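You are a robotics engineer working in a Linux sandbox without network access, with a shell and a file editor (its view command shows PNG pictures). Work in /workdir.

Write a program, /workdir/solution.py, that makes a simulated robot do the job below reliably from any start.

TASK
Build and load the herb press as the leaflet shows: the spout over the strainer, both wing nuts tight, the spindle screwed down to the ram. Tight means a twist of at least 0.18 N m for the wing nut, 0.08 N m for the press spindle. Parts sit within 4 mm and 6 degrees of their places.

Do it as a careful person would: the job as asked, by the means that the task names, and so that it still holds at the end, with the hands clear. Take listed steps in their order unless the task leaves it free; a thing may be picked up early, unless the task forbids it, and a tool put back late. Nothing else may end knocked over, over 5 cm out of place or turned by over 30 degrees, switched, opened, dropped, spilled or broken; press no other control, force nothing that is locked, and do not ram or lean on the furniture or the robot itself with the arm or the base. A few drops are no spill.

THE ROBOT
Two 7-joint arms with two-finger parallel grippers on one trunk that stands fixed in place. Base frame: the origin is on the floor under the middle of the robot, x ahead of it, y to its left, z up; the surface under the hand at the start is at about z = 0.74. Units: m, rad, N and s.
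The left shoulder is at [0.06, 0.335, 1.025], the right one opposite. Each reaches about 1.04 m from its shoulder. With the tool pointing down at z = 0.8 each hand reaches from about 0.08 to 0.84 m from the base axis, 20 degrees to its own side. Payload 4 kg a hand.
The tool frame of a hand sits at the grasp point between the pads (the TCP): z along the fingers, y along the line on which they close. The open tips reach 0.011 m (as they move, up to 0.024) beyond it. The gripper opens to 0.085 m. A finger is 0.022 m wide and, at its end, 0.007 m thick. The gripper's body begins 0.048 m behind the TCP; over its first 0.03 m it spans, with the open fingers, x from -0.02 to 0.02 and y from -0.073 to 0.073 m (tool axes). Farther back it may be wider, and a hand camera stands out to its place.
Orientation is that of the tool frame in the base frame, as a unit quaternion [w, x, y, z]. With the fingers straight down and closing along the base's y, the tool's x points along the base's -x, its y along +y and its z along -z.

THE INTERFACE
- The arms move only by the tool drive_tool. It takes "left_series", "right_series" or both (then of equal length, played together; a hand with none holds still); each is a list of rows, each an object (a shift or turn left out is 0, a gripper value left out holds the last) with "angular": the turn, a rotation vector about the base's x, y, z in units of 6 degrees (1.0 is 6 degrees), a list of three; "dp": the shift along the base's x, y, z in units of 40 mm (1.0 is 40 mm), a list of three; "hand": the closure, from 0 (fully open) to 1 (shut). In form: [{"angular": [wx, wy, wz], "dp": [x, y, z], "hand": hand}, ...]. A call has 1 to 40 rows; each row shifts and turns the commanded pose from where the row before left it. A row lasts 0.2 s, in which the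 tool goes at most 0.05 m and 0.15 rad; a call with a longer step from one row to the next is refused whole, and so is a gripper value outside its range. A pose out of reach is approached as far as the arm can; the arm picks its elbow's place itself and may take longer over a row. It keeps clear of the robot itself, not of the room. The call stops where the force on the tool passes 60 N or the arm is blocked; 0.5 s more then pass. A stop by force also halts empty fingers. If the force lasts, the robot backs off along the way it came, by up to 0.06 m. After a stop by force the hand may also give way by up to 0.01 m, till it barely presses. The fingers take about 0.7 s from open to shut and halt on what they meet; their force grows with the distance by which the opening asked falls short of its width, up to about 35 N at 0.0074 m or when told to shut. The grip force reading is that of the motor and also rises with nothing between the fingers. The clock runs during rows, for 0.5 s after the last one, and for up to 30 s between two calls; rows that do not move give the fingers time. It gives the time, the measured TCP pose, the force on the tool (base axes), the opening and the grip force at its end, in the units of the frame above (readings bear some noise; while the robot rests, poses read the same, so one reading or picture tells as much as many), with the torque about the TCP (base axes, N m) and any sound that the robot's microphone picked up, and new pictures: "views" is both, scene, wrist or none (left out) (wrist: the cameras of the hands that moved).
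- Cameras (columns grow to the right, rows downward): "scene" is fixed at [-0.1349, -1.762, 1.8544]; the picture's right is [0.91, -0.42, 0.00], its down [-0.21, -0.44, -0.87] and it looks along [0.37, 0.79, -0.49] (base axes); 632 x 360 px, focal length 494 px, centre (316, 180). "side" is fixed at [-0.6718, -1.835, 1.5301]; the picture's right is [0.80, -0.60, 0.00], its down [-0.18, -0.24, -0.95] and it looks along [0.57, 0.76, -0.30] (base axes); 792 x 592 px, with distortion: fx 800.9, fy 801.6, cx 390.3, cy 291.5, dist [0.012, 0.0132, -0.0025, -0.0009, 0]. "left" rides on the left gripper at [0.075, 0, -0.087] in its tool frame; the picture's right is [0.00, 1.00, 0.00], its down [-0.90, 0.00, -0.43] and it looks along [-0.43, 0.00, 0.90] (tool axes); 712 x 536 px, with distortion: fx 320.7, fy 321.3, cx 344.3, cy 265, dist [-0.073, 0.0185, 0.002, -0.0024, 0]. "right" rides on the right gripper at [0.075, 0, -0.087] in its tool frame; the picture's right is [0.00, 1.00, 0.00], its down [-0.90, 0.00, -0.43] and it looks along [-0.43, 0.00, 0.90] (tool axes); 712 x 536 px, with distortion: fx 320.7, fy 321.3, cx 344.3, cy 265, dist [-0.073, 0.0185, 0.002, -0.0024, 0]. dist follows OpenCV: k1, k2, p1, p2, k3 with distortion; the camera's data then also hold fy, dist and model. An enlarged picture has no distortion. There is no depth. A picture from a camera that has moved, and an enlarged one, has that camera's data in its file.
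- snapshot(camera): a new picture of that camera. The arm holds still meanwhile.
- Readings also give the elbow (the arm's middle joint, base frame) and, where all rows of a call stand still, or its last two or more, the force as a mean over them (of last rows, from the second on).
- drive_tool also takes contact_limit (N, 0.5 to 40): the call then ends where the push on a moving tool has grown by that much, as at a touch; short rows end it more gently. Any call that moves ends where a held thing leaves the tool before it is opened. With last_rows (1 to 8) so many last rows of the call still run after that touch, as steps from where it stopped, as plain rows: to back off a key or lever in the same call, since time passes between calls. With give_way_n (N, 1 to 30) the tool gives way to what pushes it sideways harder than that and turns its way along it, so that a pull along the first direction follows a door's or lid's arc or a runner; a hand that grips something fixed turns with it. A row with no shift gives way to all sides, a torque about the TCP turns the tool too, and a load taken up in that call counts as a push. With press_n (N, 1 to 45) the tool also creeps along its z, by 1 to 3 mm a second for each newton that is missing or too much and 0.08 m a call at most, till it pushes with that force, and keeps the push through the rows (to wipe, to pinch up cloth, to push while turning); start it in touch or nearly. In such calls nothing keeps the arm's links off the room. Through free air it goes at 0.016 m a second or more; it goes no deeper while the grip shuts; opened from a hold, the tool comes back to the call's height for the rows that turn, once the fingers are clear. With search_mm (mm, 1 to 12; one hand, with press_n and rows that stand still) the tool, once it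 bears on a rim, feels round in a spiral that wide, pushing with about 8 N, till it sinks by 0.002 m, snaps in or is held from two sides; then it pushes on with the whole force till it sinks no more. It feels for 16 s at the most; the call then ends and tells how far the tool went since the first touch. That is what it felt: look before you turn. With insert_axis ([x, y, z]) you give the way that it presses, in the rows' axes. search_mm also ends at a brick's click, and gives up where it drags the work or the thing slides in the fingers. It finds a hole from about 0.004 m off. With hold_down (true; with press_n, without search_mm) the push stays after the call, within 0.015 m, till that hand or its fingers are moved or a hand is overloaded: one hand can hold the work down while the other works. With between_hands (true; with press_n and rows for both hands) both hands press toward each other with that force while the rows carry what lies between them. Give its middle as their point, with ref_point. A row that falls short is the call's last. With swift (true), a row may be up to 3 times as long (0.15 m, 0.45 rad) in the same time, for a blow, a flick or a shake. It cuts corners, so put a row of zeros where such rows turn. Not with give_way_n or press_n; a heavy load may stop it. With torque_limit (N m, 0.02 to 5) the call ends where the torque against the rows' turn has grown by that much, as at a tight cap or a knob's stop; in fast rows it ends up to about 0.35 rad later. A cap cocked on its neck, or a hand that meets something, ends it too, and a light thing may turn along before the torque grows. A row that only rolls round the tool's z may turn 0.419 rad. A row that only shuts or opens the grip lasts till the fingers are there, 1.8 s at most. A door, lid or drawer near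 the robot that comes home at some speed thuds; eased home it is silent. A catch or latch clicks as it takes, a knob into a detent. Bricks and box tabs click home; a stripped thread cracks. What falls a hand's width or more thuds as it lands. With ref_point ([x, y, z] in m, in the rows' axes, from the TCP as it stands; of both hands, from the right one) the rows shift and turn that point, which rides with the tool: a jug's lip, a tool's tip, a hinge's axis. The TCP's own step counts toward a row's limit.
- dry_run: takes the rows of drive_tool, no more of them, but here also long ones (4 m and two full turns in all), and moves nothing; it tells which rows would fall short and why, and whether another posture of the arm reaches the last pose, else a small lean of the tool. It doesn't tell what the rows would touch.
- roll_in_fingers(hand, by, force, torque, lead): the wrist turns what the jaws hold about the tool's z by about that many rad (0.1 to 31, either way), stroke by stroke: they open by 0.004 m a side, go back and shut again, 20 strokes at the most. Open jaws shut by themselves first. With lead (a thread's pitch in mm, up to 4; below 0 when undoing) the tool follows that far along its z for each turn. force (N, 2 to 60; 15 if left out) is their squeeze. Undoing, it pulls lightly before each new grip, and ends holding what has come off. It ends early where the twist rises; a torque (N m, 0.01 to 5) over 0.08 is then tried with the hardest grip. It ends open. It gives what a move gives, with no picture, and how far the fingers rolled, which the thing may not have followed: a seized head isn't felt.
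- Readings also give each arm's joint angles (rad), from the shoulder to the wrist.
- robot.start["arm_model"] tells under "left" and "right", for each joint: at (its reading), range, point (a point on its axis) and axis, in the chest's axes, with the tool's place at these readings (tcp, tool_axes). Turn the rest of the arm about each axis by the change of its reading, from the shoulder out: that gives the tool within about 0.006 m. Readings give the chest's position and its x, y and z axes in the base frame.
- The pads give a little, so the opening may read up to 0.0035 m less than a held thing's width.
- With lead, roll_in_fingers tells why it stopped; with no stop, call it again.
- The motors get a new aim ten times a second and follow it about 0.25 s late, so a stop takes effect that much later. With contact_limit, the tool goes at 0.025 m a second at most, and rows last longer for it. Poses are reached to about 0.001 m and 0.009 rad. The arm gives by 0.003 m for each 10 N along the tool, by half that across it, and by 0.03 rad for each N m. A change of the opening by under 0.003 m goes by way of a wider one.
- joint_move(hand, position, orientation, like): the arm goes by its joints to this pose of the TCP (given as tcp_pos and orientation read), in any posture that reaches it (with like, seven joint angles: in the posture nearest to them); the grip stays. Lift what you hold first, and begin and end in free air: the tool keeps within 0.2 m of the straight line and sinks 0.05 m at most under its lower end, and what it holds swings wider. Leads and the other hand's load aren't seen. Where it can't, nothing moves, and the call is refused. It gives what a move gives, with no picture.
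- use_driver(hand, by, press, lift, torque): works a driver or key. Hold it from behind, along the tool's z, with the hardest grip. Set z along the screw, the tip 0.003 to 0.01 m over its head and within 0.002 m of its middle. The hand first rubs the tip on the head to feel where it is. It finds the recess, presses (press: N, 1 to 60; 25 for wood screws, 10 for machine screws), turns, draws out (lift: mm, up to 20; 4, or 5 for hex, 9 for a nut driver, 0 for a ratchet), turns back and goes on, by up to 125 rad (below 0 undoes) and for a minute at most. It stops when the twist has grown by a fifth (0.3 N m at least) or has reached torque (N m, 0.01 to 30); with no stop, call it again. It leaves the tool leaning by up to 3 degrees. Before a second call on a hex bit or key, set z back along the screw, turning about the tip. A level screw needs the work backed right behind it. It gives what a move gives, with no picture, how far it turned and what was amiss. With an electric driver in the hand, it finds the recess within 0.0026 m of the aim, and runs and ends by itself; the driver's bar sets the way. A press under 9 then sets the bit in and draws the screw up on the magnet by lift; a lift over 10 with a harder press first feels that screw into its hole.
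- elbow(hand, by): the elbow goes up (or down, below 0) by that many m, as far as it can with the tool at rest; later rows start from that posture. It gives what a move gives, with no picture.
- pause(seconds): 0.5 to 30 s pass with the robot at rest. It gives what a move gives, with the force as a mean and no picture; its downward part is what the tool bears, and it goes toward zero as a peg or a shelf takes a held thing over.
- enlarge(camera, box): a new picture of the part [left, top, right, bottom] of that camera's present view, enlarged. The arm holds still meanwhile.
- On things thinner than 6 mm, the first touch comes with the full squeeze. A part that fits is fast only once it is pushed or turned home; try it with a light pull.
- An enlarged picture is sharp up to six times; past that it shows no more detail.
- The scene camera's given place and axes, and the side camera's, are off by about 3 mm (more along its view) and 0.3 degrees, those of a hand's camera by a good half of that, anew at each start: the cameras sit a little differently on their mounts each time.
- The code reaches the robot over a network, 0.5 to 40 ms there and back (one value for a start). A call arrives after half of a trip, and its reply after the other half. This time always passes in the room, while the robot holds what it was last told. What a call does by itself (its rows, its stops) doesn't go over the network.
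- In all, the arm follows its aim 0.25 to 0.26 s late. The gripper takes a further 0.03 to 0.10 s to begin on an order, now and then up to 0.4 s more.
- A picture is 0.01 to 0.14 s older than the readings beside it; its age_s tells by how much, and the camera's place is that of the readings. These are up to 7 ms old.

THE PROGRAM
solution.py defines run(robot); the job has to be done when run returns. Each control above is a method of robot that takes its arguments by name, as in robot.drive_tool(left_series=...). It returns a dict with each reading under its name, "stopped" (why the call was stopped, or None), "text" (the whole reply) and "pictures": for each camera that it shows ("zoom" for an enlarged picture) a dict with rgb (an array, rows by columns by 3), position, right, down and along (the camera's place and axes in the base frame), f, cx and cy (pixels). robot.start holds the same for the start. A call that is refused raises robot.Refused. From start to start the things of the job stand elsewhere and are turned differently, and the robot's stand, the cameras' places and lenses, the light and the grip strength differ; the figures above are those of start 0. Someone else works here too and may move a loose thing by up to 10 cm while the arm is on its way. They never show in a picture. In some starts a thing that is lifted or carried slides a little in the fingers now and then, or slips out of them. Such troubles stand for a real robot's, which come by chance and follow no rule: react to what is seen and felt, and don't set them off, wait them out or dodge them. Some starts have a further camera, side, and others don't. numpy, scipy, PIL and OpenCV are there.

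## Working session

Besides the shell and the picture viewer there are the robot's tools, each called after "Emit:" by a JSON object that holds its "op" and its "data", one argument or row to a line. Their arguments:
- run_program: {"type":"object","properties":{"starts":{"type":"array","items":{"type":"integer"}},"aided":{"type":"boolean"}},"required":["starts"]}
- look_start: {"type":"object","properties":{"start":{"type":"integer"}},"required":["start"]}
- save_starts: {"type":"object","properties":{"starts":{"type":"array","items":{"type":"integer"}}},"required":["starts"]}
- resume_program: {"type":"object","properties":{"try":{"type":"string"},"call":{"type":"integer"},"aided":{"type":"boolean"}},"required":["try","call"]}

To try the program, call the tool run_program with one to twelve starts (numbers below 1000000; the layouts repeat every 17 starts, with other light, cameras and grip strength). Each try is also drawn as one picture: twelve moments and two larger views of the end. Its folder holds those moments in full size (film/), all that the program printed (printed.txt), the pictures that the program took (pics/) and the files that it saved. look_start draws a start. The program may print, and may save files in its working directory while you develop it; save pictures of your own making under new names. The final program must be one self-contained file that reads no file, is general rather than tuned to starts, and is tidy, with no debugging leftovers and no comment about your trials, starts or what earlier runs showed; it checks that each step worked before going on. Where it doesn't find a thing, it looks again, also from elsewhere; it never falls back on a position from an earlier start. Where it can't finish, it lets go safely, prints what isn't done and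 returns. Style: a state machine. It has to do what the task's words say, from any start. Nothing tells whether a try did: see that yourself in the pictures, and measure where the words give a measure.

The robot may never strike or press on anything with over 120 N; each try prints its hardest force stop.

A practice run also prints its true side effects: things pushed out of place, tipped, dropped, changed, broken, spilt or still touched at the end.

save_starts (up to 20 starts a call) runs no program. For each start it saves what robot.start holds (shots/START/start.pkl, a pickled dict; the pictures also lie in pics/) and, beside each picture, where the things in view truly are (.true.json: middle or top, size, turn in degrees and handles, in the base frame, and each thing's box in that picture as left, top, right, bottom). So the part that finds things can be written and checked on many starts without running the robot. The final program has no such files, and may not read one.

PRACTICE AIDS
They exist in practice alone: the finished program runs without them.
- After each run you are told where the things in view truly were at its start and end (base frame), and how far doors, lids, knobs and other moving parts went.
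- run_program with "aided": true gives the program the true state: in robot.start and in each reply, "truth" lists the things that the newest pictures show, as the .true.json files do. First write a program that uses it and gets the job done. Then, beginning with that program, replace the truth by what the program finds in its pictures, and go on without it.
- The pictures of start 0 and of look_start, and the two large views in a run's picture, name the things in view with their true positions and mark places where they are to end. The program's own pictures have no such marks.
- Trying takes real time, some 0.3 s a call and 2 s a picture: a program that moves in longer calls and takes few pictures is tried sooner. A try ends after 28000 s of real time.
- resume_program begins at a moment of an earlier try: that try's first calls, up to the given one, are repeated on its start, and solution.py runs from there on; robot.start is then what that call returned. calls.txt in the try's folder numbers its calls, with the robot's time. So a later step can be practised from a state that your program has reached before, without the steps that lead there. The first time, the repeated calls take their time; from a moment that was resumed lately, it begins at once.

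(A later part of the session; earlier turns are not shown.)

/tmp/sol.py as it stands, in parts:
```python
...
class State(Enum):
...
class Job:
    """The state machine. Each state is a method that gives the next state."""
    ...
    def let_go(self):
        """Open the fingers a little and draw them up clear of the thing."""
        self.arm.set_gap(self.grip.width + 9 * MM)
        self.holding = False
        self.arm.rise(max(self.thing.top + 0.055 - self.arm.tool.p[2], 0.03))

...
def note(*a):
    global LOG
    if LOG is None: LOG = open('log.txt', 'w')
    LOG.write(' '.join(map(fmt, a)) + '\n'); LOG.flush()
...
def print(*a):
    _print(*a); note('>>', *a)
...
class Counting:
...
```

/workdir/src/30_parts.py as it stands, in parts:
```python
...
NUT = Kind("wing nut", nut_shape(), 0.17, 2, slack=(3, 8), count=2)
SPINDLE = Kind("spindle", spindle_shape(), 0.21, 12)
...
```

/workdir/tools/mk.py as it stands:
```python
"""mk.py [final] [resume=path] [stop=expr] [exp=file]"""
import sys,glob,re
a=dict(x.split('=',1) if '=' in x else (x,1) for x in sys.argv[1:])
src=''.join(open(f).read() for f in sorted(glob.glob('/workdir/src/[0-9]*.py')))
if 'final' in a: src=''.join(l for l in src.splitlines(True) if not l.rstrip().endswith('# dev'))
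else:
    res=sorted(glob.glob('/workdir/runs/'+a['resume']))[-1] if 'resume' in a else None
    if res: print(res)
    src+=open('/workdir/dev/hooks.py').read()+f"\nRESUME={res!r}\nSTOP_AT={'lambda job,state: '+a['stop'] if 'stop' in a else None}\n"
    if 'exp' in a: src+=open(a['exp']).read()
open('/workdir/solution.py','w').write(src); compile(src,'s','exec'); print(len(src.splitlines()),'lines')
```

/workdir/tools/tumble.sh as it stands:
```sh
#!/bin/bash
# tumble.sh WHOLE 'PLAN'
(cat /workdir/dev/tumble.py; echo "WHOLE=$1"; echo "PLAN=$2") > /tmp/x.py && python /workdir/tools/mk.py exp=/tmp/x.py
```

View /workdir/view/sheet.png

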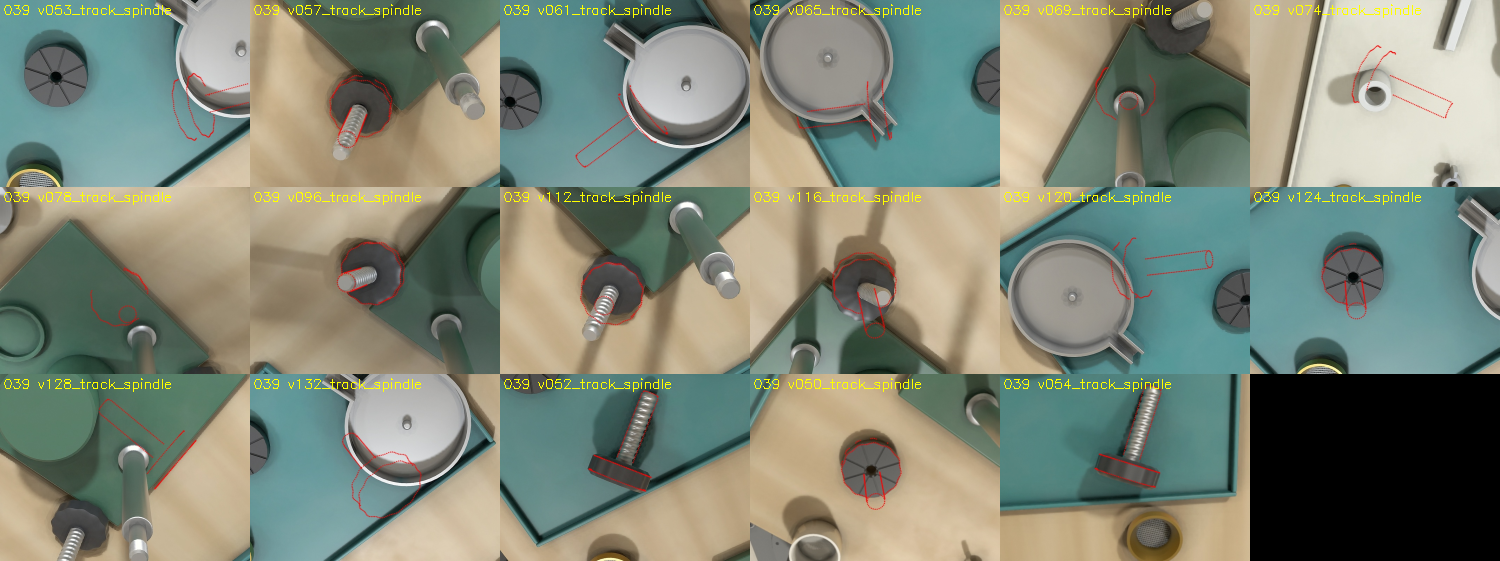

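```bash
cd /workdir; tools/tumble.sh True '{SPINDLE:[(30,15)], BEAM:[(0,80)], BAG:[(0,80)], STRAINER:[(0,80)], CUP:[(0,80)]}'
```

```text
2341 lines
```

Emit:
{"op": "run_program", "data": {
  "starts": [14,16,5]
}}

```text
start 14: the program ran to its end; ended at 1321 s after 632 calls; force stops 0; side effects: none; picture: runs/040_start14/film.png
truly, at the start (base frame, m): press frame middle [0.555, 0.088, 0.833], turned -90.0 degrees; oil cup middle [0.355, 0.088, 0.755], turned 4.0 degrees; brass strainer middle [0.378, 0.239, 0.749], turned -114.0 degrees; drip pan middle [0.591, 0.439, 0.757], turned 91.0 degrees; drain disc middle [0.421, 0.444, 0.75], turned 64.0 degrees; herb bag middle [0.741, 0.281, 0.752], turned 2.0 degrees; stave basket middle [0.414, -0.193, 0.772], turned 13.0 degrees; press ram middle [0.361, -0.065, 0.761], turned -108.0 degrees; press beam middle [0.472, -0.366, 0.759], turned 86.0 degrees; brass collar middle [0.349, 0.15, 0.744], turned -19.0 degrees; brass collar middle [0.518, -0.303, 0.749], turned 134.0 degrees; wing nut middle [0.397, 0.018, 0.75], turned 45.0 degrees; wing nut middle [0.405, -0.321, 0.755], turned 165.0 degrees; press spindle middle [0.599, -0.074, 0.779], turned 15.0 degrees; teal parts tray middle [0.485, 0.418, 0.746], turned -90.0 degrees; cream parts tray middle [0.495, -0.215, 0.76], turned -90.0 degrees
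truly, at the end (base frame, m): press frame middle [0.556, 0.088, 0.833], turned -90.0 degrees; oil cup middle [0.501, 0.088, 0.767], turned -75.0 degrees; brass strainer middle [0.502, 0.088, 0.783], turned 110.0 degrees; drip pan middle [0.571, 0.087, 0.81], turned -91.0 degrees; drain disc middle [0.584, 0.087, 0.813], turned 64.0 degrees; herb bag middle [0.583, 0.088, 0.831], turned -163.0 degrees; stave basket middle [0.584, 0.088, 0.835], turned -94.0 degrees; press ram middle [0.584, 0.088, 0.865], turned -106.0 degrees; press beam middle [0.584, 0.087, 0.903], turned -90.0 degrees; brass collar middle [0.584, 0.168, 0.913], turned -16.0 degrees; brass collar middle [0.584, 0.007, 0.913], turned 134.0 degrees; wing nut middle [0.583, 0.007, 0.928], turned -175.0 degrees; wing nut middle [0.584, 0.167, 0.928], turned -86.0 degrees; press spindle middle [0.584, 0.087, 0.926], turned 45.0 degrees; teal parts tray middle [0.486, 0.418, 0.746], turned -90.0 degrees; green face cloth middle [0.68, -0.425, 0.771]
the oil cup is in place
the strainer is in place
the drip pan is in place
the drain disc is in place
the herb bag is in place
the stave basket is in place
the ram is in place
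the beam is in place
the collar is in place
the collar is in place
the wing nut is in place
the wing nut is in place
the spindle is in place
The press is built and loaded.

start 16: the program ran to its end; ended at 1198 s after 564 calls; force stops 0; side effects: none; picture: runs/040_start16/film.png
truly, at the start (base frame, m): press frame middle [0.578, 0.055, 0.833], turned -2.0 degrees; oil cup middle [0.314, 0.132, 0.755], turned 108.0 degrees; brass strainer middle [0.418, 0.51, 0.749], turned -18.0 degrees; drip pan middle [0.497, 0.28, 0.757], turned 0.0 degrees; drain disc middle [0.404, 0.13, 0.745], turned 139.0 degrees; herb bag middle [0.697, 0.236, 0.752], turned 82.0 degrees; stave basket middle [0.348, -0.106, 0.767], turned 93.0 degrees; press ram middle [0.578, -0.178, 0.766], turned 168.0 degrees; press beam middle [0.43, -0.378, 0.765], turned 27.0 degrees; brass collar middle [0.452, -0.259, 0.749], turned -85.0 degrees; brass collar middle [0.71, -0.188, 0.744], turned 165.0 degrees; wing nut middle [0.537, -0.086, 0.75], turned -116.0 degrees; wing nut middle [0.368, -0.014, 0.75], turned -119.0 degrees; press spindle middle [0.451, -0.134, 0.779], turned -17.0 degrees; cream parts tray middle [0.495, -0.265, 0.76], turned -90.0 degrees; teal parts tray middle [0.495, 0.355, 0.746], turned -90.0 degrees
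truly, at the end (base frame, m): press frame middle [0.578, 0.055, 0.833], turned -2.0 degrees; oil cup middle [0.576, 0.0, 0.767], turned -112.0 degrees; brass strainer middle [0.576, 0.0, 0.783], turned -33.0 degrees; drip pan middle [0.578, 0.071, 0.81], turned -2.0 degrees; drain disc middle [0.579, 0.083, 0.813], turned 152.0 degrees; herb bag middle [0.58, 0.083, 0.831], turned 54.0 degrees; stave basket middle [0.579, 0.083, 0.835], turned -163.0 degrees; press ram middle [0.579, 0.084, 0.865], turned 117.0 degrees; press beam middle [0.578, 0.083, 0.903], turned 178.0 degrees; brass collar middle [0.659, 0.081, 0.913], turned 54.0 degrees; brass collar middle [0.499, 0.086, 0.913], turned 175.0 degrees; wing nut middle [0.659, 0.08, 0.928], turned 105.0 degrees; wing nut middle [0.499, 0.085, 0.928], turned 78.0 degrees; press spindle middle [0.578, 0.083, 0.926], turned -62.0 degrees; teal parts tray middle [0.495, 0.355, 0.746], turned -90.0 degrees; green face cloth middle [0.679, -0.475, 0.771]
the oil cup is in place
the strainer is in place
the drip pan is in place
the drain disc is in place
the herb bag is in place
the stave basket is in place
the ram is in place
the beam is in place
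the collar is in place
the collar is in place
the wing nut is in place
the wing nut is in place
the spindle is in place
The press is built and loaded.

start 5: the program ran to its end; ended at 1224 s after 599 calls; force stops 0; side effects: none; picture: runs/040_start5/film.png
truly, at the start (base frame, m): press frame middle [0.577, 0.033, 0.833], turned 80.0 degrees; oil cup middle [0.594, 0.254, 0.76], turned 43.0 degrees; brass strainer middle [0.823, 0.029, 0.749], turned 20.0 degrees; drip pan middle [0.66, 0.381, 0.757], turned 78.0 degrees; drain disc middle [0.541, 0.363, 0.75], turned -86.0 degrees; herb bag middle [0.762, 0.139, 0.752], turned -5.0 degrees; stave basket middle [0.754, -0.148, 0.767], turned 118.0 degrees; press ram middle [0.493, -0.146, 0.761], turned -169.0 degrees; press beam middle [0.615, -0.472, 0.758], turned 132.0 degrees; brass collar middle [0.668, -0.122, 0.744], turned -54.0 degrees; brass collar middle [0.565, -0.277, 0.749], turned -47.0 degrees; wing nut middle [0.785, -0.03, 0.75], turned 5.0 degrees; wing nut middle [0.565, -0.137, 0.75], turned -116.0 degrees; press spindle middle [0.839, -0.209, 0.779], turned 91.0 degrees; cream parts tray middle [0.645, -0.315, 0.76], turned -90.0 degrees; teal parts tray middle [0.64, 0.315, 0.746], turned -86.0 degrees
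truly, at the end (base frame, m): press frame middle [0.577, 0.033, 0.833], turned 80.0 degrees; oil cup middle [0.632, 0.024, 0.767], turned 93.0 degrees; brass strainer middle [0.631, 0.024, 0.783], turned -161.0 degrees; drip pan middle [0.563, 0.037, 0.81], turned 81.0 degrees; drain disc middle [0.55, 0.039, 0.813], turned -81.0 degrees; herb bag middle [0.549, 0.039, 0.831], turned -104.0 degrees; stave basket middle [0.55, 0.04, 0.835], turned 108.0 degrees; press ram middle [0.55, 0.039, 0.865], turned -164.0 degrees; press beam middle [0.548, 0.038, 0.903], turned -100.0 degrees; brass collar middle [0.536, -0.04, 0.913], turned -49.0 degrees; brass collar middle [0.563, 0.117, 0.913], turned -72.0 degrees; wing nut middle [0.563, 0.117, 0.928], turned 83.0 degrees; wing nut middle [0.535, -0.041, 0.928], turned -4.0 degrees; press spindle middle [0.548, 0.038, 0.926], turned -21.0 degrees; teal parts tray middle [0.64, 0.315, 0.746], turned -86.0 degrees; cream parts tray middle [0.645, -0.315, 0.76], turned -90.0 degrees
truly, parts that move: white mailer left front ear turns from 90 (shut) to 0 (open) degrees: -0 at the start, -0 to -0 on the way, -0 at the end; white mailer front wall turns from 90 (shut) to 0 (open) degrees: 0 at the start, 0 to 0 on the way, 0 at the end; white mailer right front ear turns from 90 (shut) to 0 (open) degrees: -0 at the start, -0 to -0 on the way, -0 at the end
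the oil cup is in place
the strainer is in place
the drip pan is in place
the drain disc is in place
the herb bag is in place
the stave basket is in place
the ram is in place
the beam is in place
the collar is in place
the collar is in place
the wing nut is in place
the wing nut is in place
align: the spindle sits badly in the fingers
the spindle is in place
The press is built and loaded.
```

```bash
cd /workdir; for s in 14 16 5; do echo == $s; grep -E '^DROP|^track' runs/040_start$s/log.txt | sed 's/\[[^]]*\]//g' | cut -c1-60 | tr '\n' ';'; echo; awk '/^DROP spindle/{f=1} f' runs/040_start$s/log.txt | grep -E '^>>|^plan|^carry|^load|^lowered|^sank|^twist' | cut -c1-130 | uniq | tail -22; done
```

```text
== 14
DROP oil cup 0 80 tilt 0.413 ;track oil cup  0.613  tilt 0.155;DROP strainer 0 80 tilt 11.8 ;track strainer  0.434  tilt 0.0585;DROP herb bag 0 80 tilt 0.413 ;track herb bag  0.628  tilt 1.08;DROP beam 0 80 tilt 12 ;track beam  0.613  tilt 2.05;DROP spindle 30 15 tilt 29.8 ;track spindle  0.335  tilt 180;track spindle  0.204  tilt 72.4;track spindle  0.219  tilt 72.5;track spindle  0.224  tilt 72.1;
plan left cost 32 grip 10.2 0.0132 direct False open 0.0272 yaw -73 lean 4.22
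plan left cost 32 grip 10.2 0.0132 direct False open 0.0272 yaw -72.9 lean 4.36
carry False [0.7176 0.2690 0.7416] tool yaw -75
load 0.225 [-0.10 -0.01 -0.06] [0.01 0.00 0.01]
lowered [-0.29 0.29 2.58]
plan left cost 32.2 grip 10 0.0515 direct False open 0.0655 yaw 109 lean 15.3
plan left cost 32.1 grip 10 0.0515 direct False open 0.0655 yaw 109 lean 15.2
carry False [0.7200 0.2600 0.7400] tool yaw 105
load 0.719 [-0.06 0.03 0.01] [0.54 -0.39 -0.30]
lowered [0.84 -0.26 0.43]
plan left cost 0.118 grip 0 0.0515 direct True open 0.0655 yaw 105 lean 0
carry True [0.5841 0.0860 0.9121] tool yaw -90.3
load 0.567 [-0.08 -0.09 0.16] [0.15 0.03 -0.00]
load 0.569 [-0.07 -0.15 0.06] [0.12 -0.03 -0.01]
lowered [0.12 1.05 -0.19]
sank 3.7 of 3.58
twist 5 0.16 [0.40 0.50 0.50]
twist 5.01 0.2 [-0.50 -0.30 0.20]
twist 5.01 0.18 [-0.40 -0.60 1.30]
twist 5.01 0.22 [-0.50 -0.30 -0.30]
>> the spindle is in place
>> The press is built and loaded.
== 16
DROP oil cup 0 80 tilt 0.162 ;track oil cup  0.419  tilt 0.0776;DROP strainer 0 80 tilt 0.344 ;track strainer  0.537  tilt 0.906;DROP herb bag 0 80 tilt 0.162 ;track herb bag  0.733  tilt 2.09;DROP beam 0 80 tilt 12.3 ;track beam  0.662  tilt 0.845;DROP spindle 30 15 tilt 29.9 ;track spindle  0.336  tilt 180;track spindle  0.323  tilt 71.8;
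plan left cost 64 grip 35 0.0132 direct False open 0.0272 yaw -108 lean 59.8
plan left cost 63.9 grip 35 0.0132 direct False open 0.0272 yaw -108 lean 59.7
carry False [0.5486 0.3642 0.7507] tool yaw 75
load 0.514 [-0.11 0.00 -0.09] [0.04 -0.22 -0.03]
lowered [-0.07 -0.07 -0.67]
plan left cost 9.03 grip 4.25 0.0515 direct True open 0.0655 yaw 72.9 lean 41.8
plan left cost 10 grip 5.25 0.0515 direct True open 0.0655 yaw 72.7 lean 42.5
carry True [0.5792 0.0832 0.9120] tool yaw -152
load 0.603 [0.08 0.04 -0.06] [-0.11 -0.21 0.27]
load 0.635 [0.01 0.00 -0.03] [-0.06 -0.00 0.09]
lowered [-0.13 0.51 0.78]
sank 1.3 of 1.43
twist 5 0.26 [-0.40 0.10 -0.30]
>> the spindle is in place
>> The press is built and loaded.
== 5
DROP oil cup 0 80 tilt 0 ;track oil cup  0.618  tilt 0.0968;DROP strainer 0 80 tilt 24.1 ;track strainer  0.325  tilt 145;track strainer  0.533  tilt 1.01;DROP herb bag 0 80 tilt 11.7 ;track herb bag  0.57  tilt 2.78;DROP beam 0 80 tilt 0.256 ;track beam  0.642  tilt 0.113;DROP spindle 30 15 tilt 5.82 ;track spindle  0.195  tilt 108;track spindle  0.24  tilt 72.6;track spindle  0.256  tilt 72.1;
plan right cost 36 grip 12.8 0.0515 direct False open 0.0655 yaw 177 lean 27.6
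plan right cost 7.8 grip 3.25 0.0515 direct True open 0.0655 yaw -3.02 lean 42.4
plan right cost 7.75 grip 3.25 0.0515 direct True open 0.0655 yaw -3.14 lean 42.2
carry True [0.5488 0.0377 0.9120] tool yaw -54.9
load 0.393 [0.04 0.00 -0.07] [0.65 -0.00 -1.10]
load 0.533 [-5.60 0.08 -1.80] [0.54 -4.50 -0.81]
>> align: the spindle sits badly in the fingers
carry False [0.6600 -0.2800 0.7450] tool yaw -77.3
load 0.819 [0.01 0.01 -0.01] [0.48 0.05 -0.68]
lowered [0.14 -0.74 0.02]
plan right cost 0.185 grip 0 0.0515 direct True open 0.0655 yaw -75.2 lean 0
plan right cost 10.4 grip 5.25 0.0515 direct True open 0.0655 yaw -67.2 lean 41.9
plan right cost 10.4 grip 5.25 0.0515 direct True open 0.0655 yaw -67.3 lean 42.1
carry True [0.5483 0.0378 0.9120] tool yaw -55
load 0.357 [1.43 0.05 3.27] [0.49 0.58 -0.74]
load 0.537 [0.35 0.01 -0.66] [0.81 0.04 -1.39]
lowered [-0.13 0.46 -0.32]
sank 1.6 of 1.43
twist 5 0.31 [-0.10 0.50 -0.20]
>> the spindle is in place
>> The press is built and loaded.
```

```bash
cd /workdir; grep -E '^found again|^poor' runs/0[1-4]*/log.txt | cut -c6-150; echo; for f in runs/0[2-4]*/log.txt; do grep -v '^      \.' $f | awk -v f=$(echo $f | cut -d/ -f2) '/^## /{if($2=="FIND" && (p=="APPROACH"||p=="GRASP")) print f, p, "->", $0; p=$2}'; done | cut -c1-90; echo; grep -h '^>>' runs/03[0-6]*/log.txt | grep -v 'in place\|built' | sed 's/stopped in row.*//' | cut -c1-80 | sort | uniq -c | sort -rn | head -20
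```

```text
015_start11/log.txt:poor spindle 0 1
017_start11/log.txt:poor cream tray 0.0238 1
017_start11/log.txt:found again cream tray 0.52 [0.5179 -0.4193 0.7400] [-14.98 -95.16 0.02]
017_start11/log.txt:poor press frame 0.0069 1
021_start23/log.txt:poor press frame 0 0.967
021_start23/log.txt:found again press frame 0.231 [0.5630 -0.0335 0.7400] [-49.87 19.13 -0.13]
024_start24/log.txt:poor leaflet 0.0304 1
024_start24/log.txt:found again leaflet 0.359 [0.8754 -0.0913 0.7400] [0.60 57.84 -0.02]
026_start3/log.txt:poor wing nut 0.0259 0.933
026_start3/log.txt:poor wing nut 0 1
026_start3/log.txt:found again wing nut 0.239 [0.4057 -0.4561 0.7412] [11.29 4.75 0.08]
026_start3/log.txt:poor wing nut 0 1
026_start3/log.txt:found again wing nut 0.218 [0.3925 -0.4619 0.7441] [-13.18 -5.75 2.96]
027_start2/log.txt:poor oil cup 0.114 1
029_start2/log.txt:poor beam 0.104 1
029_start2/log.txt:poor drain disc 0.107 1
029_start2/log.txt:found again drain disc 0.448 [0.4133 0.5277 0.7413] [-0.60 -3.16 -2.96]
030_start27/log.txt:found again press frame 0.378 [0.5263 -0.0278 0.7400] [1.22 -2.82 -0.05]
030_start27/log.txt:poor collar 0.098 1
030_start27/log.txt:found again collar 0.465 [0.3191 -0.1529 0.7446] [27.16 31.27 3.38]
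030_start27/log.txt:poor wing nut 0.0126 1
030_start27/log.txt:found again wing nut 0.209 [0.5268 -0.1967 0.7422] [0.20 -7.36 -0.04]
030_start27/log.txt:poor collar 0.0835 1
030_start27/log.txt:found again collar 0.657 [0.2924 -0.1846 0.7438] [-26.66 -31.68 -0.79]
030_start27/log.txt:poor wing nut 0.0507 1
030_start27/log.txt:found again wing nut 0.332 [0.5241 -0.1894 0.7436] [-2.66 7.27 1.37]
030_start27/log.txt:poor wing nut 0.0571 1
030_start27/log.txt:found again wing nut 0.377 [0.5288 -0.1911 0.7407] [4.72 -1.62 -2.83]
030_start27/log.txt:poor wing nut 0.067 1
030_start27/log.txt:found again wing nut 0.221 [0.5277 -0.1906 0.7418] [-1.18 0.50 1.04]
030_start27/log.txt:poor spindle 0.0648 1
030_start27/log.txt:poor collar 0.0916 1
030_start27/log.txt:found again collar 0.506 [0.2941 -0.1848 0.7389] [1.72 -0.18 -4.93]
030_start27/log.txt:poor spindle 0 1
030_start27/log.txt:found again spindle 0.335 [0.6246 -0.4128 0.7448] [5.28 -3.46 6.05]
030_start27/log.txt:poor leaflet 0.0985 0.983
030_start27/log.txt:found again leaflet 0.315 [0.7106 -0.1275 0.7400] [1.95 -13.87 -0.00]
030_start27/log.txt:poor spindle 0.0446 1
030_start27/log.txt:found again spindle 0.388 [0.6214 -0.4038 0.7424] [-3.19 8.94 -2.35]
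030_start27/log.txt:poor spindle 0.0679 1
030_start27/log.txt:found again spindle 0.552 [0.6157 -0.4115 0.7410] [-5.67 -7.67 -1.38]
030_start27/log.txt:poor leaflet 0.0575 1
030_start27/log.txt:found again leaflet 0.409 [0.7000 -0.2128 0.7400] [-10.59 -85.34 -0.03]
030_start28/log.txt:poor drain disc 0 1
030_start30/log.txt:poor wing nut 0.043 1
030_start32/log.txt:poor collar 0.00796 1
031_start2/log.txt:poor drain disc 0.0952 1
031_start2/log.txt:found again drain disc 0.464 [0.4140 0.5313 0.7403] [0.12 0.54 -4.60]
032_start2/log.txt:poor drain disc 0.111 1
032_start2/log.txt:found again drain disc 0.493 [0.4191 0.5291 0.7463] [5.31 -1.72 0.98]
032_start2/log.txt:poor drain disc 0.0775 1
032_start2/log.txt:found again drain disc 0.528 [0.4133 0.5270 0.7428] [-5.81 -2.18 -3.53]
032_start6/log.txt:poor drain disc 0.0323 1
032_start6/log.txt:poor drain disc 0.0855 1
032_start6/log.txt:poor oil cup 0.109 1
032_start6/log.txt:found again oil cup 0.727 [0.4431 -0.0112 0.7304] [-9.18 -12.93 -10.07]
032_start6/log.txt:poor strainer 0.0995 1
032_start6/log.txt:found again strainer 0.63 [0.4833 0.1186 0.7315] [6.64 13.09 -8.48]
032_start6/log.txt:poor leaflet 0.0838 1
032_start6/log.txt:found again leaflet 0.293 [0.7929 -0.1148 0.7401] [5.39 -17.38 0.08]
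032_start6/log.txt:poor leaflet 0.0276 1
032_start6/log.txt:found again leaflet 0.414 [0.7843 -0.2151 0.7400] [-8.57 -100.36 -0.08]
032_start6/log.txt:poor strainer 0.04 1
032_start6/log.txt:found again strainer 0.345 [0.4847 0.1206 0.7334] [1.43 1.98 1.84]
034_start38/log.txt:poor collar 0.07 1
036_start55/log.txt:poor drain disc 0.0774 1
037_start47/log.txt:poor drain disc 0 1
038_start1/log.txt:poor wing nut 0.0221 0.95
038_start7/log.txt:poor stave basket 0.0289 1
038_start7/log.txt:found again stave basket 0.326 [0.4398 -0.0303 0.7284] [3.08 11.48 -12.98]
038_start7/log.txt:poor stave basket 0.0637 1
038_start7/log.txt:found again stave basket 0.319 [0.4326 -0.0290 0.7362] [-7.16 1.26 7.74]
040_start5/log.txt:poor spindle 0 1

021_start23 APPROACH -> ## FIND wing nut call 346 real 1022 cpu 145
033_start35 GRASP -> ## FIND drain disc call 84 real 298 cpu 64
035_start54 GRASP -> ## FIND strainer call 57 real 239 cpu 40 MB 329
040_start5 APPROACH -> ## FIND spindle call 499 real 2162 cpu 142 MB 376
040_start5 APPROACH -> ## FIND spindle call 531 real 2285 cpu 155 MB 376

     12 >> choose: there is no way to take hold of the wing nut
     11 >> find: the right arm falls short
      9 >> carry: the right arm was stopped: 
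      6 >> find: the wing nut is not to be seen
      5 >> approach: there is no way to take hold of the wing nut
      4 >> carry: the left arm was stopped: 
      3 >> grasp: the fingers did not close on the collar as expected
      3 >> find: the ram is not to be seen
      2 >> insert: the stave basket does not go home
      2 >> grasp: the fingers did not close on the wing nut as expected
      2 >> find: the strainer is not to be seen
      2 >> find: the beam is not to be seen
      1 >> start_thread: the thread of the wing nut has not caught
      1 >> set_down: something lies where the stave basket was to be set down
      1 >> righted wing nut real 1733
      1 >> righted wing nut real 1686
      1 >> righted strainer real 200
      1 >> righted strainer real 193
      1 >> righted strainer real 190
      1 >> righted oil cup real 1843
```

```bash
cd /workdir; grep -B14 -A3 'poor press frame' runs/021_start23/log.txt | cut -c1-200; echo ....; grep -B12 -A8 'did not close on the wing' runs/036_start55/log.txt | grep -v '^      \.' | cut -c1-150; grep -A16 'did not close on the wing' runs/036_start55/log.txt | grep track; for s in 033_start35 035_start54; do grep -v '^      \.' runs/$s/log.txt | grep -B3 -A3 '^## FIND' | head -8 | cut -c1-150; done
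```

```text
aim 0.702
carry True [0.5943 0.0301 0.9256] tool yaw -6.54
      . 294 591 r 6  [0.5903 0.0316 0.9546] yaw -6 gap 18.4 F [1.10 2.80 -6.90] M [0.07 -0.03 0.01] q [0.35 1.07 -0.98 0.66 0.80 1.68 2.14] stops so far: 2 stopped in row 6 (right hand): the arm was b
>> carry: the right arm was stopped: stopped in row 6 (right hand): the arm was blocked; the commanded pose is now the measured one
## RECOVER wing nut call 294 real 900 cpu 125
      . 295 593 r 5  [0.5903 0.0301 0.9563] yaw -6 gap 18.4 F [1.80 3.90 -17.00] M [0.10 -0.11 0.03] q [0.36 1.07 -0.98 0.62 0.80 1.71 2.15] stops so far: 2
## CARRY wing nut call 295 real 903 cpu 125
carry False [0.4560 0.0080 0.7400] tool yaw -14.8
      . 296 596 r 15  [0.4856 0.0159 1.0057] yaw -13 gap 9.3 F [-0.50 0.50 0.00] M [-0.08 -0.05 0.02] q [0.21 0.80 -1.07 1.16 0.69 1.51 1.78] stops so far: 2 stopped in row 7 (right hand): the held th
>> carry: the right arm was stopped: stopped in row 7 (right hand): the held thing left the tool; the commanded pose is now the measured one
## RECOVER wing nut call 296 real 915 cpu 126
      . 297 597 r 5  [0.4865 0.0146 1.0632] yaw -13 gap 9.3 F [0.10 0.20 0.00] M [-0.01 0.02 0.00] q [0.25 0.76 -1.07 0.99 0.66 1.67 1.84] stops so far: 2
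## FIND wing nut call 297 real 916 cpu 126
      . 298 600 r 9  [0.5948 0.0309 1.0195] yaw -46 gap 85.1 F [0.50 -0.40 0.00] M [0.01 0.05 -0.01] q [0.43 1.00 -0.84 0.49 0.70 1.78 1.55] stops so far: 2
poor press frame 0 0.967
found again press frame 0.231 [0.5630 -0.0335 0.7400] [-49.87 19.13 -0.13]
      . 300 607 r 28  [0.5946 0.0309 1.0190] yaw 142 gap 85.1 F [0.00 -0.70 0.10] M [-0.01 -0.03 0.04] q [0.48 0.95 -0.50 0.50 0.40 1.74 -1.37] stops so far: 2
      . 302 614 r 19  [0.4105 -0.5298 1.0592] yaw -109 gap 85.1 F [-0.60 0.60 0.00] M [-0.04 0.01 0.01] q [-1.33 0.50 -1.27 1.52 0.48 1.47 1.27] stops so far: 2
....
   at [0.3630 -0.1223 0.7400] yaw 17.5 tilt 0 views 5 0.296
plan right cost 0.551 grip 0 0.019 direct True open 0.033 yaw -162 lean 0
## GRASP wing nut call 232 real 676 cpu 132 MB 341
   resting [0.36 0.08 0.49] 1.63   0.497 0.518
sight wing nut 0.265 [-3.21 -0.73 -3.16] 0.497 0.47
   at [0.3630 -0.1223 0.7400] yaw 17.3 tilt 0 views 6 0.264
>> grasp: the fingers did not close on the wing nut as expected
## RECOVER wing nut call 239 real 684 cpu 133 MB 341
## FIND wing nut call 241 real 685 cpu 133 MB 341
track wing nut [0.3971 -0.1074 0.7423] 0.331 [0.3974 -0.1073 0.7520] tilt 0.553
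## GRASP drain disc call 81 real 291 cpu 63
   resting [0.20 0.26 -0.69] 0.785   0.0167 0.0173
sight drain disc 0.0113 [-0.12 0.14 -3.54] 0.0167 0.0381
## FIND drain disc call 84 real 298 cpu 64
   fallen 0.53/131@0 0.53/132@1 0.52/129@0 0.53/130@0 0.53/131@0 0.53/132@0 0.53/133@1 0.52/129@1 0.53/131@1 0.53/131@1
track drain disc [0.4522 0.1854 0.7382] 0.53 [0.4522 0.1856 0.7455] tilt 1.22
   resting [-0.10 0.12 -0.08] 1.03   0.587 0.591
## GRASP strainer call 55 real 234 cpu 39 MB 329
   resting [0.13 -0.06 0.05] 0.457   -0.000148 -0.000223
sight strainer 0.000899 [-9.06 1.19 5.51] -0.000148 0.00135
## FIND strainer call 57 real 239 cpu 40 MB 329
   fallen 0.29/64@165 0.30/65@165 0.45/223@1 0.45/223@0 0.44/219@0 0.45/225@0 0.44/218@1 0.45/223@0 0.44/218@0 0.45/225@0
track strainer [0.4998 0.0602 0.7409] 0.447 [0.4998 0.0603 0.7491] tilt 0.436
   resting [-0.00 -0.06 0.10] 0.182   0.707 0.706
```

```bash
cd /workdir; python - <<'EOF'
import glob,re,collections,numpy as np
M=collections.defaultdict(list); tw=collections.defaultdict(list)
for f in sorted(glob.glob('runs/03[3-7]*/log.txt')+glob.glob('runs/040*/log.txt')):
    kind=None; last=None
    for l in open(f):
        if l.startswith('## '):
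            m=re.match(r'## (\w+) (.*?) ?call',l); kind=m.group(2)
        elif l.startswith('twist'): last=l.split()
        elif l.startswith('check'):
            v=[float(x) for x in re.findall(r'-?\d+\.?\d*(?:e-?\d+)?',l)]
            M[kind].append((v[0],np.linalg.norm(v[1:4]),v[4]))
            if last and kind in('wing nut','spindle'): tw[kind].append((float(last[1]),float(last[2]))); last=None
for k,v in M.items():
    v=np.array(v); print('%-13s n %d merit min %.2f %.2f med %.2f | off max %.1f %.1f | tilt max %.1f'%(k,len(v),*np.sort(v[:,0])[:2],np.median(v[:,0]),*np.sort(v[:,1])[::-1][:2],v[:,2].max()))
for k,v in tw.items():
    v=np.array(v); print(k,len(v),'turns',v[:,0].min(),v[:,0].max(),'twist',v[:,1].min(),v[:,1].max())
EOF
grep -h '^twist' runs/036*/log.txt runs/040*/log.txt | head -30 | awk '{printf "%s/%s ", $2,$3}'
```

```text
oil cup       n 26 merit min 0.58 0.58 med 0.64 | off max 1.5 1.2 | tilt max 0.4
strainer      n 26 merit min 0.50 0.52 med 0.57 | off max 2.4 2.2 | tilt max 0.6
drip pan      n 26 merit min 0.62 0.63 med 0.72 | off max 1.7 1.6 | tilt max 0.4
drain disc    n 26 merit min 0.46 0.47 med 0.51 | off max 2.7 1.7 | tilt max 0.6
herb bag      n 26 merit min 0.56 0.56 med 0.61 | off max 2.3 2.0 | tilt max 0.0
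stave basket  n 26 merit min 0.31 0.32 med 0.39 | off max 2.5 2.3 | tilt max 0.8
ram           n 25 merit min 0.45 0.47 med 0.56 | off max 2.4 2.1 | tilt max 0.6
beam          n 17 merit min 0.59 0.62 med 0.67 | off max 1.6 0.9 | tilt max 0.4
collar        n 34 merit min 0.63 0.65 med 0.69 | off max 1.8 1.7 | tilt max 0.5
wing nut      n 34 merit min 0.47 0.48 med 0.52 | off max 1.4 0.7 | tilt max 0.5
spindle       n 17 merit min 0.47 0.49 med 0.60 | off max 1.0 0.9 | tilt max 0.7
wing nut 34 turns 5.01 5.78 twist 0.35 0.52
spindle 17 turns 4.99 5.01 twist 0.21 0.78
5.08/0.33 5.09/0.25 5.09/0.4 5.07/0.35 5.08/0.41 5/0.09 5/0.47 5.08/0.37 5.08/0.29 5.09/0.41 4.99/0.21 5.07/0.34 5.08/0.43 5.01/0.25 5.02/0.27 5.02/0.29 5.03/0.25 5.04/0.17 5.04/0.14 5.05/0.1 5.05/0.14 5.06/0.12 5.07/0.07 5.09/0.27 5.1/0.52 5/0.2 5/0.78 5.08/0.34 5.08/0.4 5.08/0.29 
```

```bash
cd /workdir; grep -il 'crack' runs/*/log.txt runs/*/calls.txt | head; f=$(grep -l 'twist 5.07 0.07' runs/036*/log.txt runs/040*/log.txt); echo $f; grep -B24 -A12 'twist 5.07 0.07' $f | grep -v '^twist' | cut -c1-190 | sed 's/ q \[.* \(-\?[0-9.]*\)\]/ q7 \1/'; grep -h -B8 'twist 5 0.78' runs/0*/log.txt | cut -c1-200
```

```text
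runs/036_start55/log.txt
## SCREW wing nut call 395 real 1431 cpu 177 MB 343
      . 396 796 r 32 {'torque_limit': 0.12} [0.5146 0.1070 0.9454] yaw -164 gap 18.4 F [-0.90 -0.80 -0.10] M [0.04 0.00 -0.12] q7 -0.78 stopped in row 16 (rig
turns 4.95 F [-0.90 -0.80 -0.10] M -0.11 stopped in row 16 (right hand): the torque grew by the amount asked; the commanded pose is now the measured one
## TIGHTEN wing nut call 396 real 1447 cpu 177 MB 343
      . 397 801 r 26 {'torque_limit': 0.35} [0.5148 0.1068 0.9453] yaw 176 gap 18.9 F [-0.40 0.40 -0.30] M [-0.07 0.07 -0.08] q7 -1.10 stopped in row 10 (righ
      . 398 802 r 2  [0.5150 0.1068 0.9453] yaw 175 gap 18.9 F [0.3000 0.1000 0.9000] M [-0.01 0.07 0.24] q7 -1.12
      . 399 803 r 2  [0.5150 0.1068 0.9453] yaw 173 gap 18.9 F [-0.90 0.80 -0.10] M [0.04 -0.06 0.26] q7 -1.16
      . 400 804 r 2  [0.5149 0.1067 0.9453] yaw 170 gap 18.9 F [0.70 0.90 0.40] M [0.04 -0.07 0.28] q7 -1.20
      . 401 805 r 2  [0.5150 0.1067 0.9453] yaw 168 gap 18.9 F [0.00 1.00 0.20] M [0.04 -0.07 0.24] q7 -1.24
      . 402 806 r 2  [0.5152 0.1067 0.9453] yaw 166 gap 18.9 F [-1.40 -3.00 -0.50] M [-0.02 0.06 0.16] q7 -1.27
      . 403 808 r 2  [0.5153 0.1066 0.9453] yaw 163 gap 18.9 F [-0.20 -1.50 0.20] M [0.02 0.03 0.13] q7 -1.31
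      . 404 808 r 2  [0.5152 0.1066 0.9453] yaw 161 gap 18.9 F [-0.30 -2.10 -0.60] M [-0.05 0.06 0.09] q7 -1.35
      . 405 809 r 2  [0.5152 0.1066 0.9453] yaw 158 gap 18.9 F [-0.20 0.10 -0.40] M [-0.05 0.05 0.13] q7 -1.38
      . 406 810 r 2  [0.5155 0.1065 0.9453] yaw 156 gap 18.9 F [0.20 1.10 0.50] M [0.02 -0.03 0.11] q7 -1.42
      . 407 812 r 2  [0.5155 0.1065 0.9453] yaw 154 gap 18.4 F [-0.70 1.00 -1.30] M [-0.05 -0.04 0.06] q7 -1.46
## SCREW wing nut call 407 real 1505 cpu 177 MB 343
      . 408 813 r 11 {'torque_limit': 0.12} [0.5157 0.1063 0.9454] yaw 151 gap 18.4 F [0.10 -0.30 -0.30] M [-0.05 0.08 -0.23] q7 -1.51 stopped in row 2 (right
turns 5.08 F [0.10 -0.30 -0.30] M -0.22 stopped in row 2 (right hand): the torque grew by the amount asked; the commanded pose is now the measured one
## TIGHTEN wing nut call 408 real 1509 cpu 177 MB 343
      . 409 814 r 24 {'torque_limit': 0.35} [0.5152 0.1065 0.9454] yaw 148 gap 18.4 F [-1.20 0.40 -0.30] M [0.07 -0.10 -0.01] q7 -1.56 stopped in row 3 (right
      . 410 816 r 2  [0.5151 0.1066 0.9454] yaw 146 gap 18.4 F [0.00 0.50 2.00] M [-0.08 0.08 0.26] q7 -1.58
      . 411 816 r 2  [0.5150 0.1066 0.9454] yaw 144 gap 19.0 F [0.80 -1.20 4.00] M [-0.06 -0.05 0.51] q7 -1.62
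      . 412 818 r 1  [0.5150 0.1066 0.9453] yaw 144 gap 27.6 F [1.00 0.30 0.30] M [-0.01 0.01 0.00] q7 -1.61
      . 413 820 r 5  [0.5157 0.1048 0.9902] yaw 143 gap 27.6 F [0.10 -0.70 1.00] M [0.02 -0.02 0.01] q7 -1.59
## CHECK wing nut call 413 real 1530 cpu 177 MB 343
      . 472 950 r 3 {'torque_limit': 0.15} [0.5101 0.0264 0.9634] yaw -70 gap 51.0 F [0.80 0.10 -0.40] M [0.22 -0.16 -0.01] q [0.37 0.78 -0.65 1.11 0.45 1.38 0.97]
      . 473 954 r 35 {'torque_limit': 0.12} [0.5104 0.0263 0.9620] yaw -167 gap 51.0 F [-0.70 0.70 0.20] M [-0.01 0.02 -0.16] q [0.55 0.71 -0.24 1.12 0.17 1.33 -0.55] stopped in row 18 (right hand): t
turns 4.97 F [-0.70 0.70 0.20] M -0.17 stopped in row 18 (right hand): the torque grew by the amount asked; the commanded pose is now the measured one
## TIGHTEN spindle call 473 real 1823 cpu 185 MB 343
      . 474 956 r 26 {'torque_limit': 0.2} [0.5104 0.0263 0.9618] yaw -176 gap 51.0 F [0.10 -0.40 -0.20] M [-0.01 0.00 0.04] q [0.57 0.71 -0.20 1.12 0.14 1.33 -0.69] stopped in row 6 (right hand): the
      . 475 957 r 2  [0.5104 0.0263 0.9618] yaw -176 gap 51.0 F [0.40 0.20 0.30] M [-0.01 0.01 0.21] q [0.57 0.71 -0.20 1.12 0.14 1.33 -0.69]
twist 5 0.2 [0.40 0.20 0.30]
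      . 476 958 r 2  [0.5104 0.0263 0.9618] yaw -176 gap 51.0 F [1.00 -0.20 0.30] M [0.01 0.01 0.79] q [0.57 0.71 -0.20 1.12 0.14 1.33 -0.69]
twist 5 0.78 [1.00 -0.20 0.30]
```

```bash
cd /workdir; cat > dev/x_strip.py <<'EOF'

class Strong(Job):
    def tighten(s):
        s.step.twist = {NUT: 0.35 if not any(t.seated and t.kind is NUT for t in s.things) else 0.9, SPINDLE: 1.6}[s.step.kind]
        s.n = getattr(s, 'n', 0) + (s.step.twist > 0.5)
        if s.n > (4 if s.step.kind is NUT else 7): s.let_go(); return State.CHECK
        return Job.tighten(s)
def run(raw):
    job = Strong(Counting(raw))
    try: job.run()
    except Exception: note(traceback.format_exc()); raise
EOF
python tools/mk.py exp=dev/x_strip.py
```

```text
2301 lines
```

Emit:
{"op": "run_program", "data": {
  "starts": [45,48]
}}

```text
start 45: the program ran to its end; ended at 1099 s after 568 calls; force stops 0; side effects: none; picture: runs/041_start45/film.png
truly, at the start (base frame, m): press frame middle [0.567, -0.024, 0.833], turned -96.0 degrees; oil cup middle [0.396, 0.086, 0.755], turned 165.0 degrees; brass strainer middle [0.38, 0.165, 0.749], turned 131.0 degrees; drip pan middle [0.546, 0.386, 0.757], turned 19.0 degrees; drain disc middle [0.709, 0.158, 0.745], turned -60.0 degrees; herb bag middle [0.665, 0.371, 0.757], turned 3.0 degrees; stave basket middle [0.722, -0.177, 0.767], turned -7.0 degrees; press ram middle [0.507, -0.314, 0.766], turned 78.0 degrees; press beam middle [0.446, -0.407, 0.765], turned -18.0 degrees; brass collar middle [0.484, -0.174, 0.744], turned -60.0 degrees; brass collar middle [0.414, -0.147, 0.744], turned -39.0 degrees; wing nut middle [0.402, -0.05, 0.75], turned -32.0 degrees; wing nut middle [0.733, -0.338, 0.75],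 turned 120.0 degrees; press spindle middle [0.612, -0.324, 0.784], turned 77.0 degrees; teal parts tray middle [0.562, 0.329, 0.746], turned -90.0 degrees; cream parts tray middle [0.534, -0.324, 0.76], turned -90.0 degrees
truly, at the end (base frame, m): press frame middle [0.567, -0.024, 0.833], turned -96.0 degrees; oil cup middle [0.513, -0.019, 0.767], turned -142.0 degrees; brass strainer middle [0.513, -0.019, 0.783], turned 139.0 degrees; drip pan middle [0.581, -0.026, 0.81], turned -96.0 degrees; drain disc middle [0.595, -0.027, 0.813], turned -73.0 degrees; herb bag middle [0.595, -0.026, 0.831], turned -22.0 degrees; stave basket middle [0.595, -0.026, 0.835], turned 16.0 degrees; press ram middle [0.596, -0.025, 0.865], turned 73.0 degrees; press beam middle [0.596, -0.027, 0.903], turned 84.0 degrees; brass collar middle [0.604, 0.052, 0.913], turned 9.0 degrees; brass collar middle [0.587, -0.107, 0.913], turned -96.0 degrees; wing nut middle [0.587, -0.107, 0.928], turned -5.0 degrees; wing nut middle [0.604, 0.053, 0.928], turned -6.0 degrees; press spindle middle [0.596, -0.027, 0.926], turned -126.0 degrees; cream parts tray middle [0.534, -0.324, 0.76], turned -90.0 degrees; teal parts tray middle [0.562, 0.329, 0.746], turned -90.0 degrees
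the oil cup is in place
the strainer is in place
carry: the left arm was stopped: stopped in row 9 (left hand): the held thing left the tool; the commanded pose is now the measured one
the drip pan is in place
the drain disc is in place
carry: the left arm was stopped: stopped in row 10 (left hand): the held thing left the tool; the commanded pose is now the measured one
the herb bag is in place
the stave basket is in place
the ram is in place
the beam is in place
carry: the right arm was stopped: stopped in row 8 (right hand): the held thing left the tool; the commanded pose is now the measured one
the collar is in place
the collar is in place
the wing nut is in place
the wing nut is in place
carry: the right arm was stopped: stopped in row 11 (right hand): the held thing left the tool; the commanded pose is now the measured one
align: the spindle sits badly in the fingers
the spindle is in place
The press is built and loaded.

start 48: the program ran to its end; ended at 1021 s after 507 calls; force stops 0; side effects: none; picture: runs/041_start48/film.png
truly, at the start (base frame, m): press frame middle [0.555, 0.088, 0.833], turned -90.0 degrees; oil cup middle [0.355, 0.088, 0.755], turned 4.0 degrees; brass strainer middle [0.378, 0.239, 0.749], turned -114.0 degrees; drip pan middle [0.591, 0.439, 0.757], turned 91.0 degrees; drain disc middle [0.421, 0.444, 0.75], turned 64.0 degrees; herb bag middle [0.741, 0.281, 0.752], turned 2.0 degrees; stave basket middle [0.414, -0.193, 0.772], turned 13.0 degrees; press ram middle [0.361, -0.065, 0.761], turned -108.0 degrees; press beam middle [0.472, -0.366, 0.759], turned 86.0 degrees; brass collar middle [0.349, 0.15, 0.744], turned -19.0 degrees; brass collar middle [0.518, -0.303, 0.749], turned 134.0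 degrees; wing nut middle [0.397, 0.018, 0.75], turned 45.0 degrees; wing nut middle [0.405, -0.321, 0.755], turned 165.0 degrees; press spindle middle [0.599, -0.074, 0.779], turned 15.0 degrees; cream parts tray middle [0.495, -0.215, 0.76], turned -90.0 degrees; teal parts tray middle [0.485, 0.418, 0.746], turned -90.0 degrees
truly, at the end (base frame, m): press frame middle [0.555, 0.088, 0.833], turned -90.0 degrees; oil cup middle [0.501, 0.087, 0.767], turned 64.0 degrees; brass strainer middle [0.501, 0.087, 0.783], turned -129.0 degrees; drip pan middle [0.571, 0.088, 0.81], turned -91.0 degrees; drain disc middle [0.585, 0.088, 0.813], turned 64.0 degrees; herb bag middle [0.584, 0.087, 0.831], turned 1.0 degrees; stave basket middle [0.583, 0.087, 0.835], turned 73.0 degrees; press ram middle [0.583, 0.087, 0.865], turned -108.0 degrees; press beam middle [0.583, 0.089, 0.903], turned -90.0 degrees; brass collar middle [0.583, 0.007, 0.913], turned -63.0 degrees; brass collar middle [0.584, 0.167, 0.913], turned -163.0 degrees; wing nut middle [0.583, 0.008, 0.928], turned -180.0 degrees; wing nut middle [0.584, 0.168, 0.928], turned -117.0 degrees; press spindle middle [0.583, 0.089, 0.926], turned 17.0 degrees; teal parts tray middle [0.485, 0.418, 0.746], turned -90.0 degrees; green face cloth middle [0.68, -0.425, 0.771]
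the oil cup is in place
the strainer is in place
carry: the left arm was stopped: stopped in row 13 (left hand): the held thing left the tool; the commanded pose is now the measured one
the drip pan is in place
the drain disc is in place
the herb bag is in place
the stave basket is in place
the ram is in place
the beam is in place
the collar is in place
the collar is in place
the wing nut is in place
the wing nut is in place
the spindle is in place
The press is built and loaded.
```

```bash
cd /workdir; for s in 45 48; do echo == $s; grep -ic 'crack' runs/041_start$s/log.txt; grep -E '^twist|^check' runs/041_start$s/log.txt | tail -75 | awk '/^twist/{printf "%s ", $3} /^check/{printf "| "}'; echo; grep -E '^track|^>> (carry|align)' runs/041_start$s/log.txt | cut -c1-100; done; awk '/^## CARRY spindle/{f=1} f' runs/041_start45/log.txt | grep -v '^      \.' | grep -E '^(>>|plan|load|track|carry|lowered|sank|   at)' | cut -c1-120
```

```text
== 45
0
| | | | | | | | | | 0.29 0.19 0.38 | 0.86 0.86 1.01 | | 
>> carry: the left arm was stopped: stopped in row 9 (left hand): the held thing left the tool; the 
track drip pan [0.5578 0.3536 0.7446] 0.562 [0.5571 0.3481 0.7568] tilt 0.151
>> carry: the left arm was stopped: stopped in row 10 (left hand): the held thing left the tool; the
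track herb bag [0.6507 0.3026 0.7445] 0.713 [0.6505 0.3022 0.7557] tilt 1
track stave basket [0.7618 -0.2199 0.7395] 0.288 [0.7617 -0.2199 0.7680] tilt 0.709
>> carry: the right arm was stopped: stopped in row 8 (right hand): the held thing left the tool; th
track collar [0.4343 -0.1388 0.7400] 0.563 [0.4342 -0.1386 0.7451] tilt 0.79
>> carry: the right arm was stopped: stopped in row 11 (right hand): the held thing left the tool; t
track spindle [0.6360 -0.2400 0.7450] 0.22 [0.6217 -0.2652 0.7620] tilt 72.4
>> align: the spindle sits badly in the fingers
== 48
0
| | | | | | | | | | 0.35 0.29 0.38 | 0.92 | | 
>> carry: the left arm was stopped: stopped in row 13 (left hand): the held thing left the tool; the
track drip pan [0.5952 0.3419 0.7449] 0.571 [0.5995 0.3388 0.7583] tilt 1.17
track collar [0.5000 -0.2427 0.7451] 0.602 [0.4998 -0.2428 0.7495] tilt 0.34
carry True [0.5955 -0.0268 0.9120] tool yaw -6.1
>> carry: the right arm was stopped: stopped in row 11 (right hand): the held thing left the tool; the commanded pose is
track spindle [0.6360 -0.2400 0.7450] 0.22 [0.6217 -0.2652 0.7620] tilt 72.4
plan right cost 19 grip 5.25 0.0515 direct True open 0.0655 yaw -125 lean 44
   at [0.6035 -0.2969 0.7498] yaw 54.4 tilt 72.3 views 3 0.429
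plan right cost 19.5 grip 5.25 0.0515 direct True open 0.0655 yaw -126 lean 44.1
   at [0.6036 -0.2969 0.7496] yaw 54.4 tilt 72.2 views 4 0.479
carry True [0.5955 -0.0268 0.9120] tool yaw -96.1
load 0.502 [-5.23 0.02 -3.43] [0.01 -4.35 0.03]
>> align: the spindle sits badly in the fingers
carry False [0.5520 -0.2920 0.7450] tool yaw -90
load 0.837 [-0.96 0.01 1.39] [-0.96 0.03 1.43]
lowered [0.02 0.38 -0.17]
plan right cost 0.169 grip 0 0.0515 direct True open 0.0655 yaw -90.3 lean 0
   at [0.5521 -0.2873 0.7450] yaw -91.3 tilt 0 views 1 0.626
plan right cost 0.169 grip 0 0.0515 direct True open 0.0655 yaw -91.3 lean 0
   at [0.5520 -0.2872 0.7450] yaw -91.3 tilt 0 views 2 0.527
carry True [0.5951 -0.0267 0.9120] tool yaw -6.03
load 0.576 [-0.04 0.15 1.38] [-0.03 -0.32 1.32]
load 0.561 [-0.07 0.06 -0.11] [-0.07 -0.12 0.82]
lowered [-0.47 0.02 -0.17]
sank 3.6 of 3.58
>> the spindle is in place
>> The press is built and loaded.
```

```bash
cd /workdir; for s in 45 48; do grep "torque_limit': 1.6" runs/041_start$s/log.txt | sed 's/.* M \(\[[^]]*\]\).*/\1/' | tr '\n' ' '; echo; grep -ih 'sound\|crack\|thud' runs/041_start$s/log.txt | sed 's/.*q \[[^]]*\]//' | cut -c1-120 | sort | uniq -c; done
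```

```text
[0.00 0.01 0.69] [0.02 0.02 0.50] [-0.02 0.04 0.76] [-0.01 0.00 0.45] [-0.02 -0.05 0.53] 
[-0.04 -0.04 0.52] [0.01 -0.03 1.12] [-0.03 -0.07 0.80] [0.01 0.00 0.92] [0.02 -0.02 0.48] 
```

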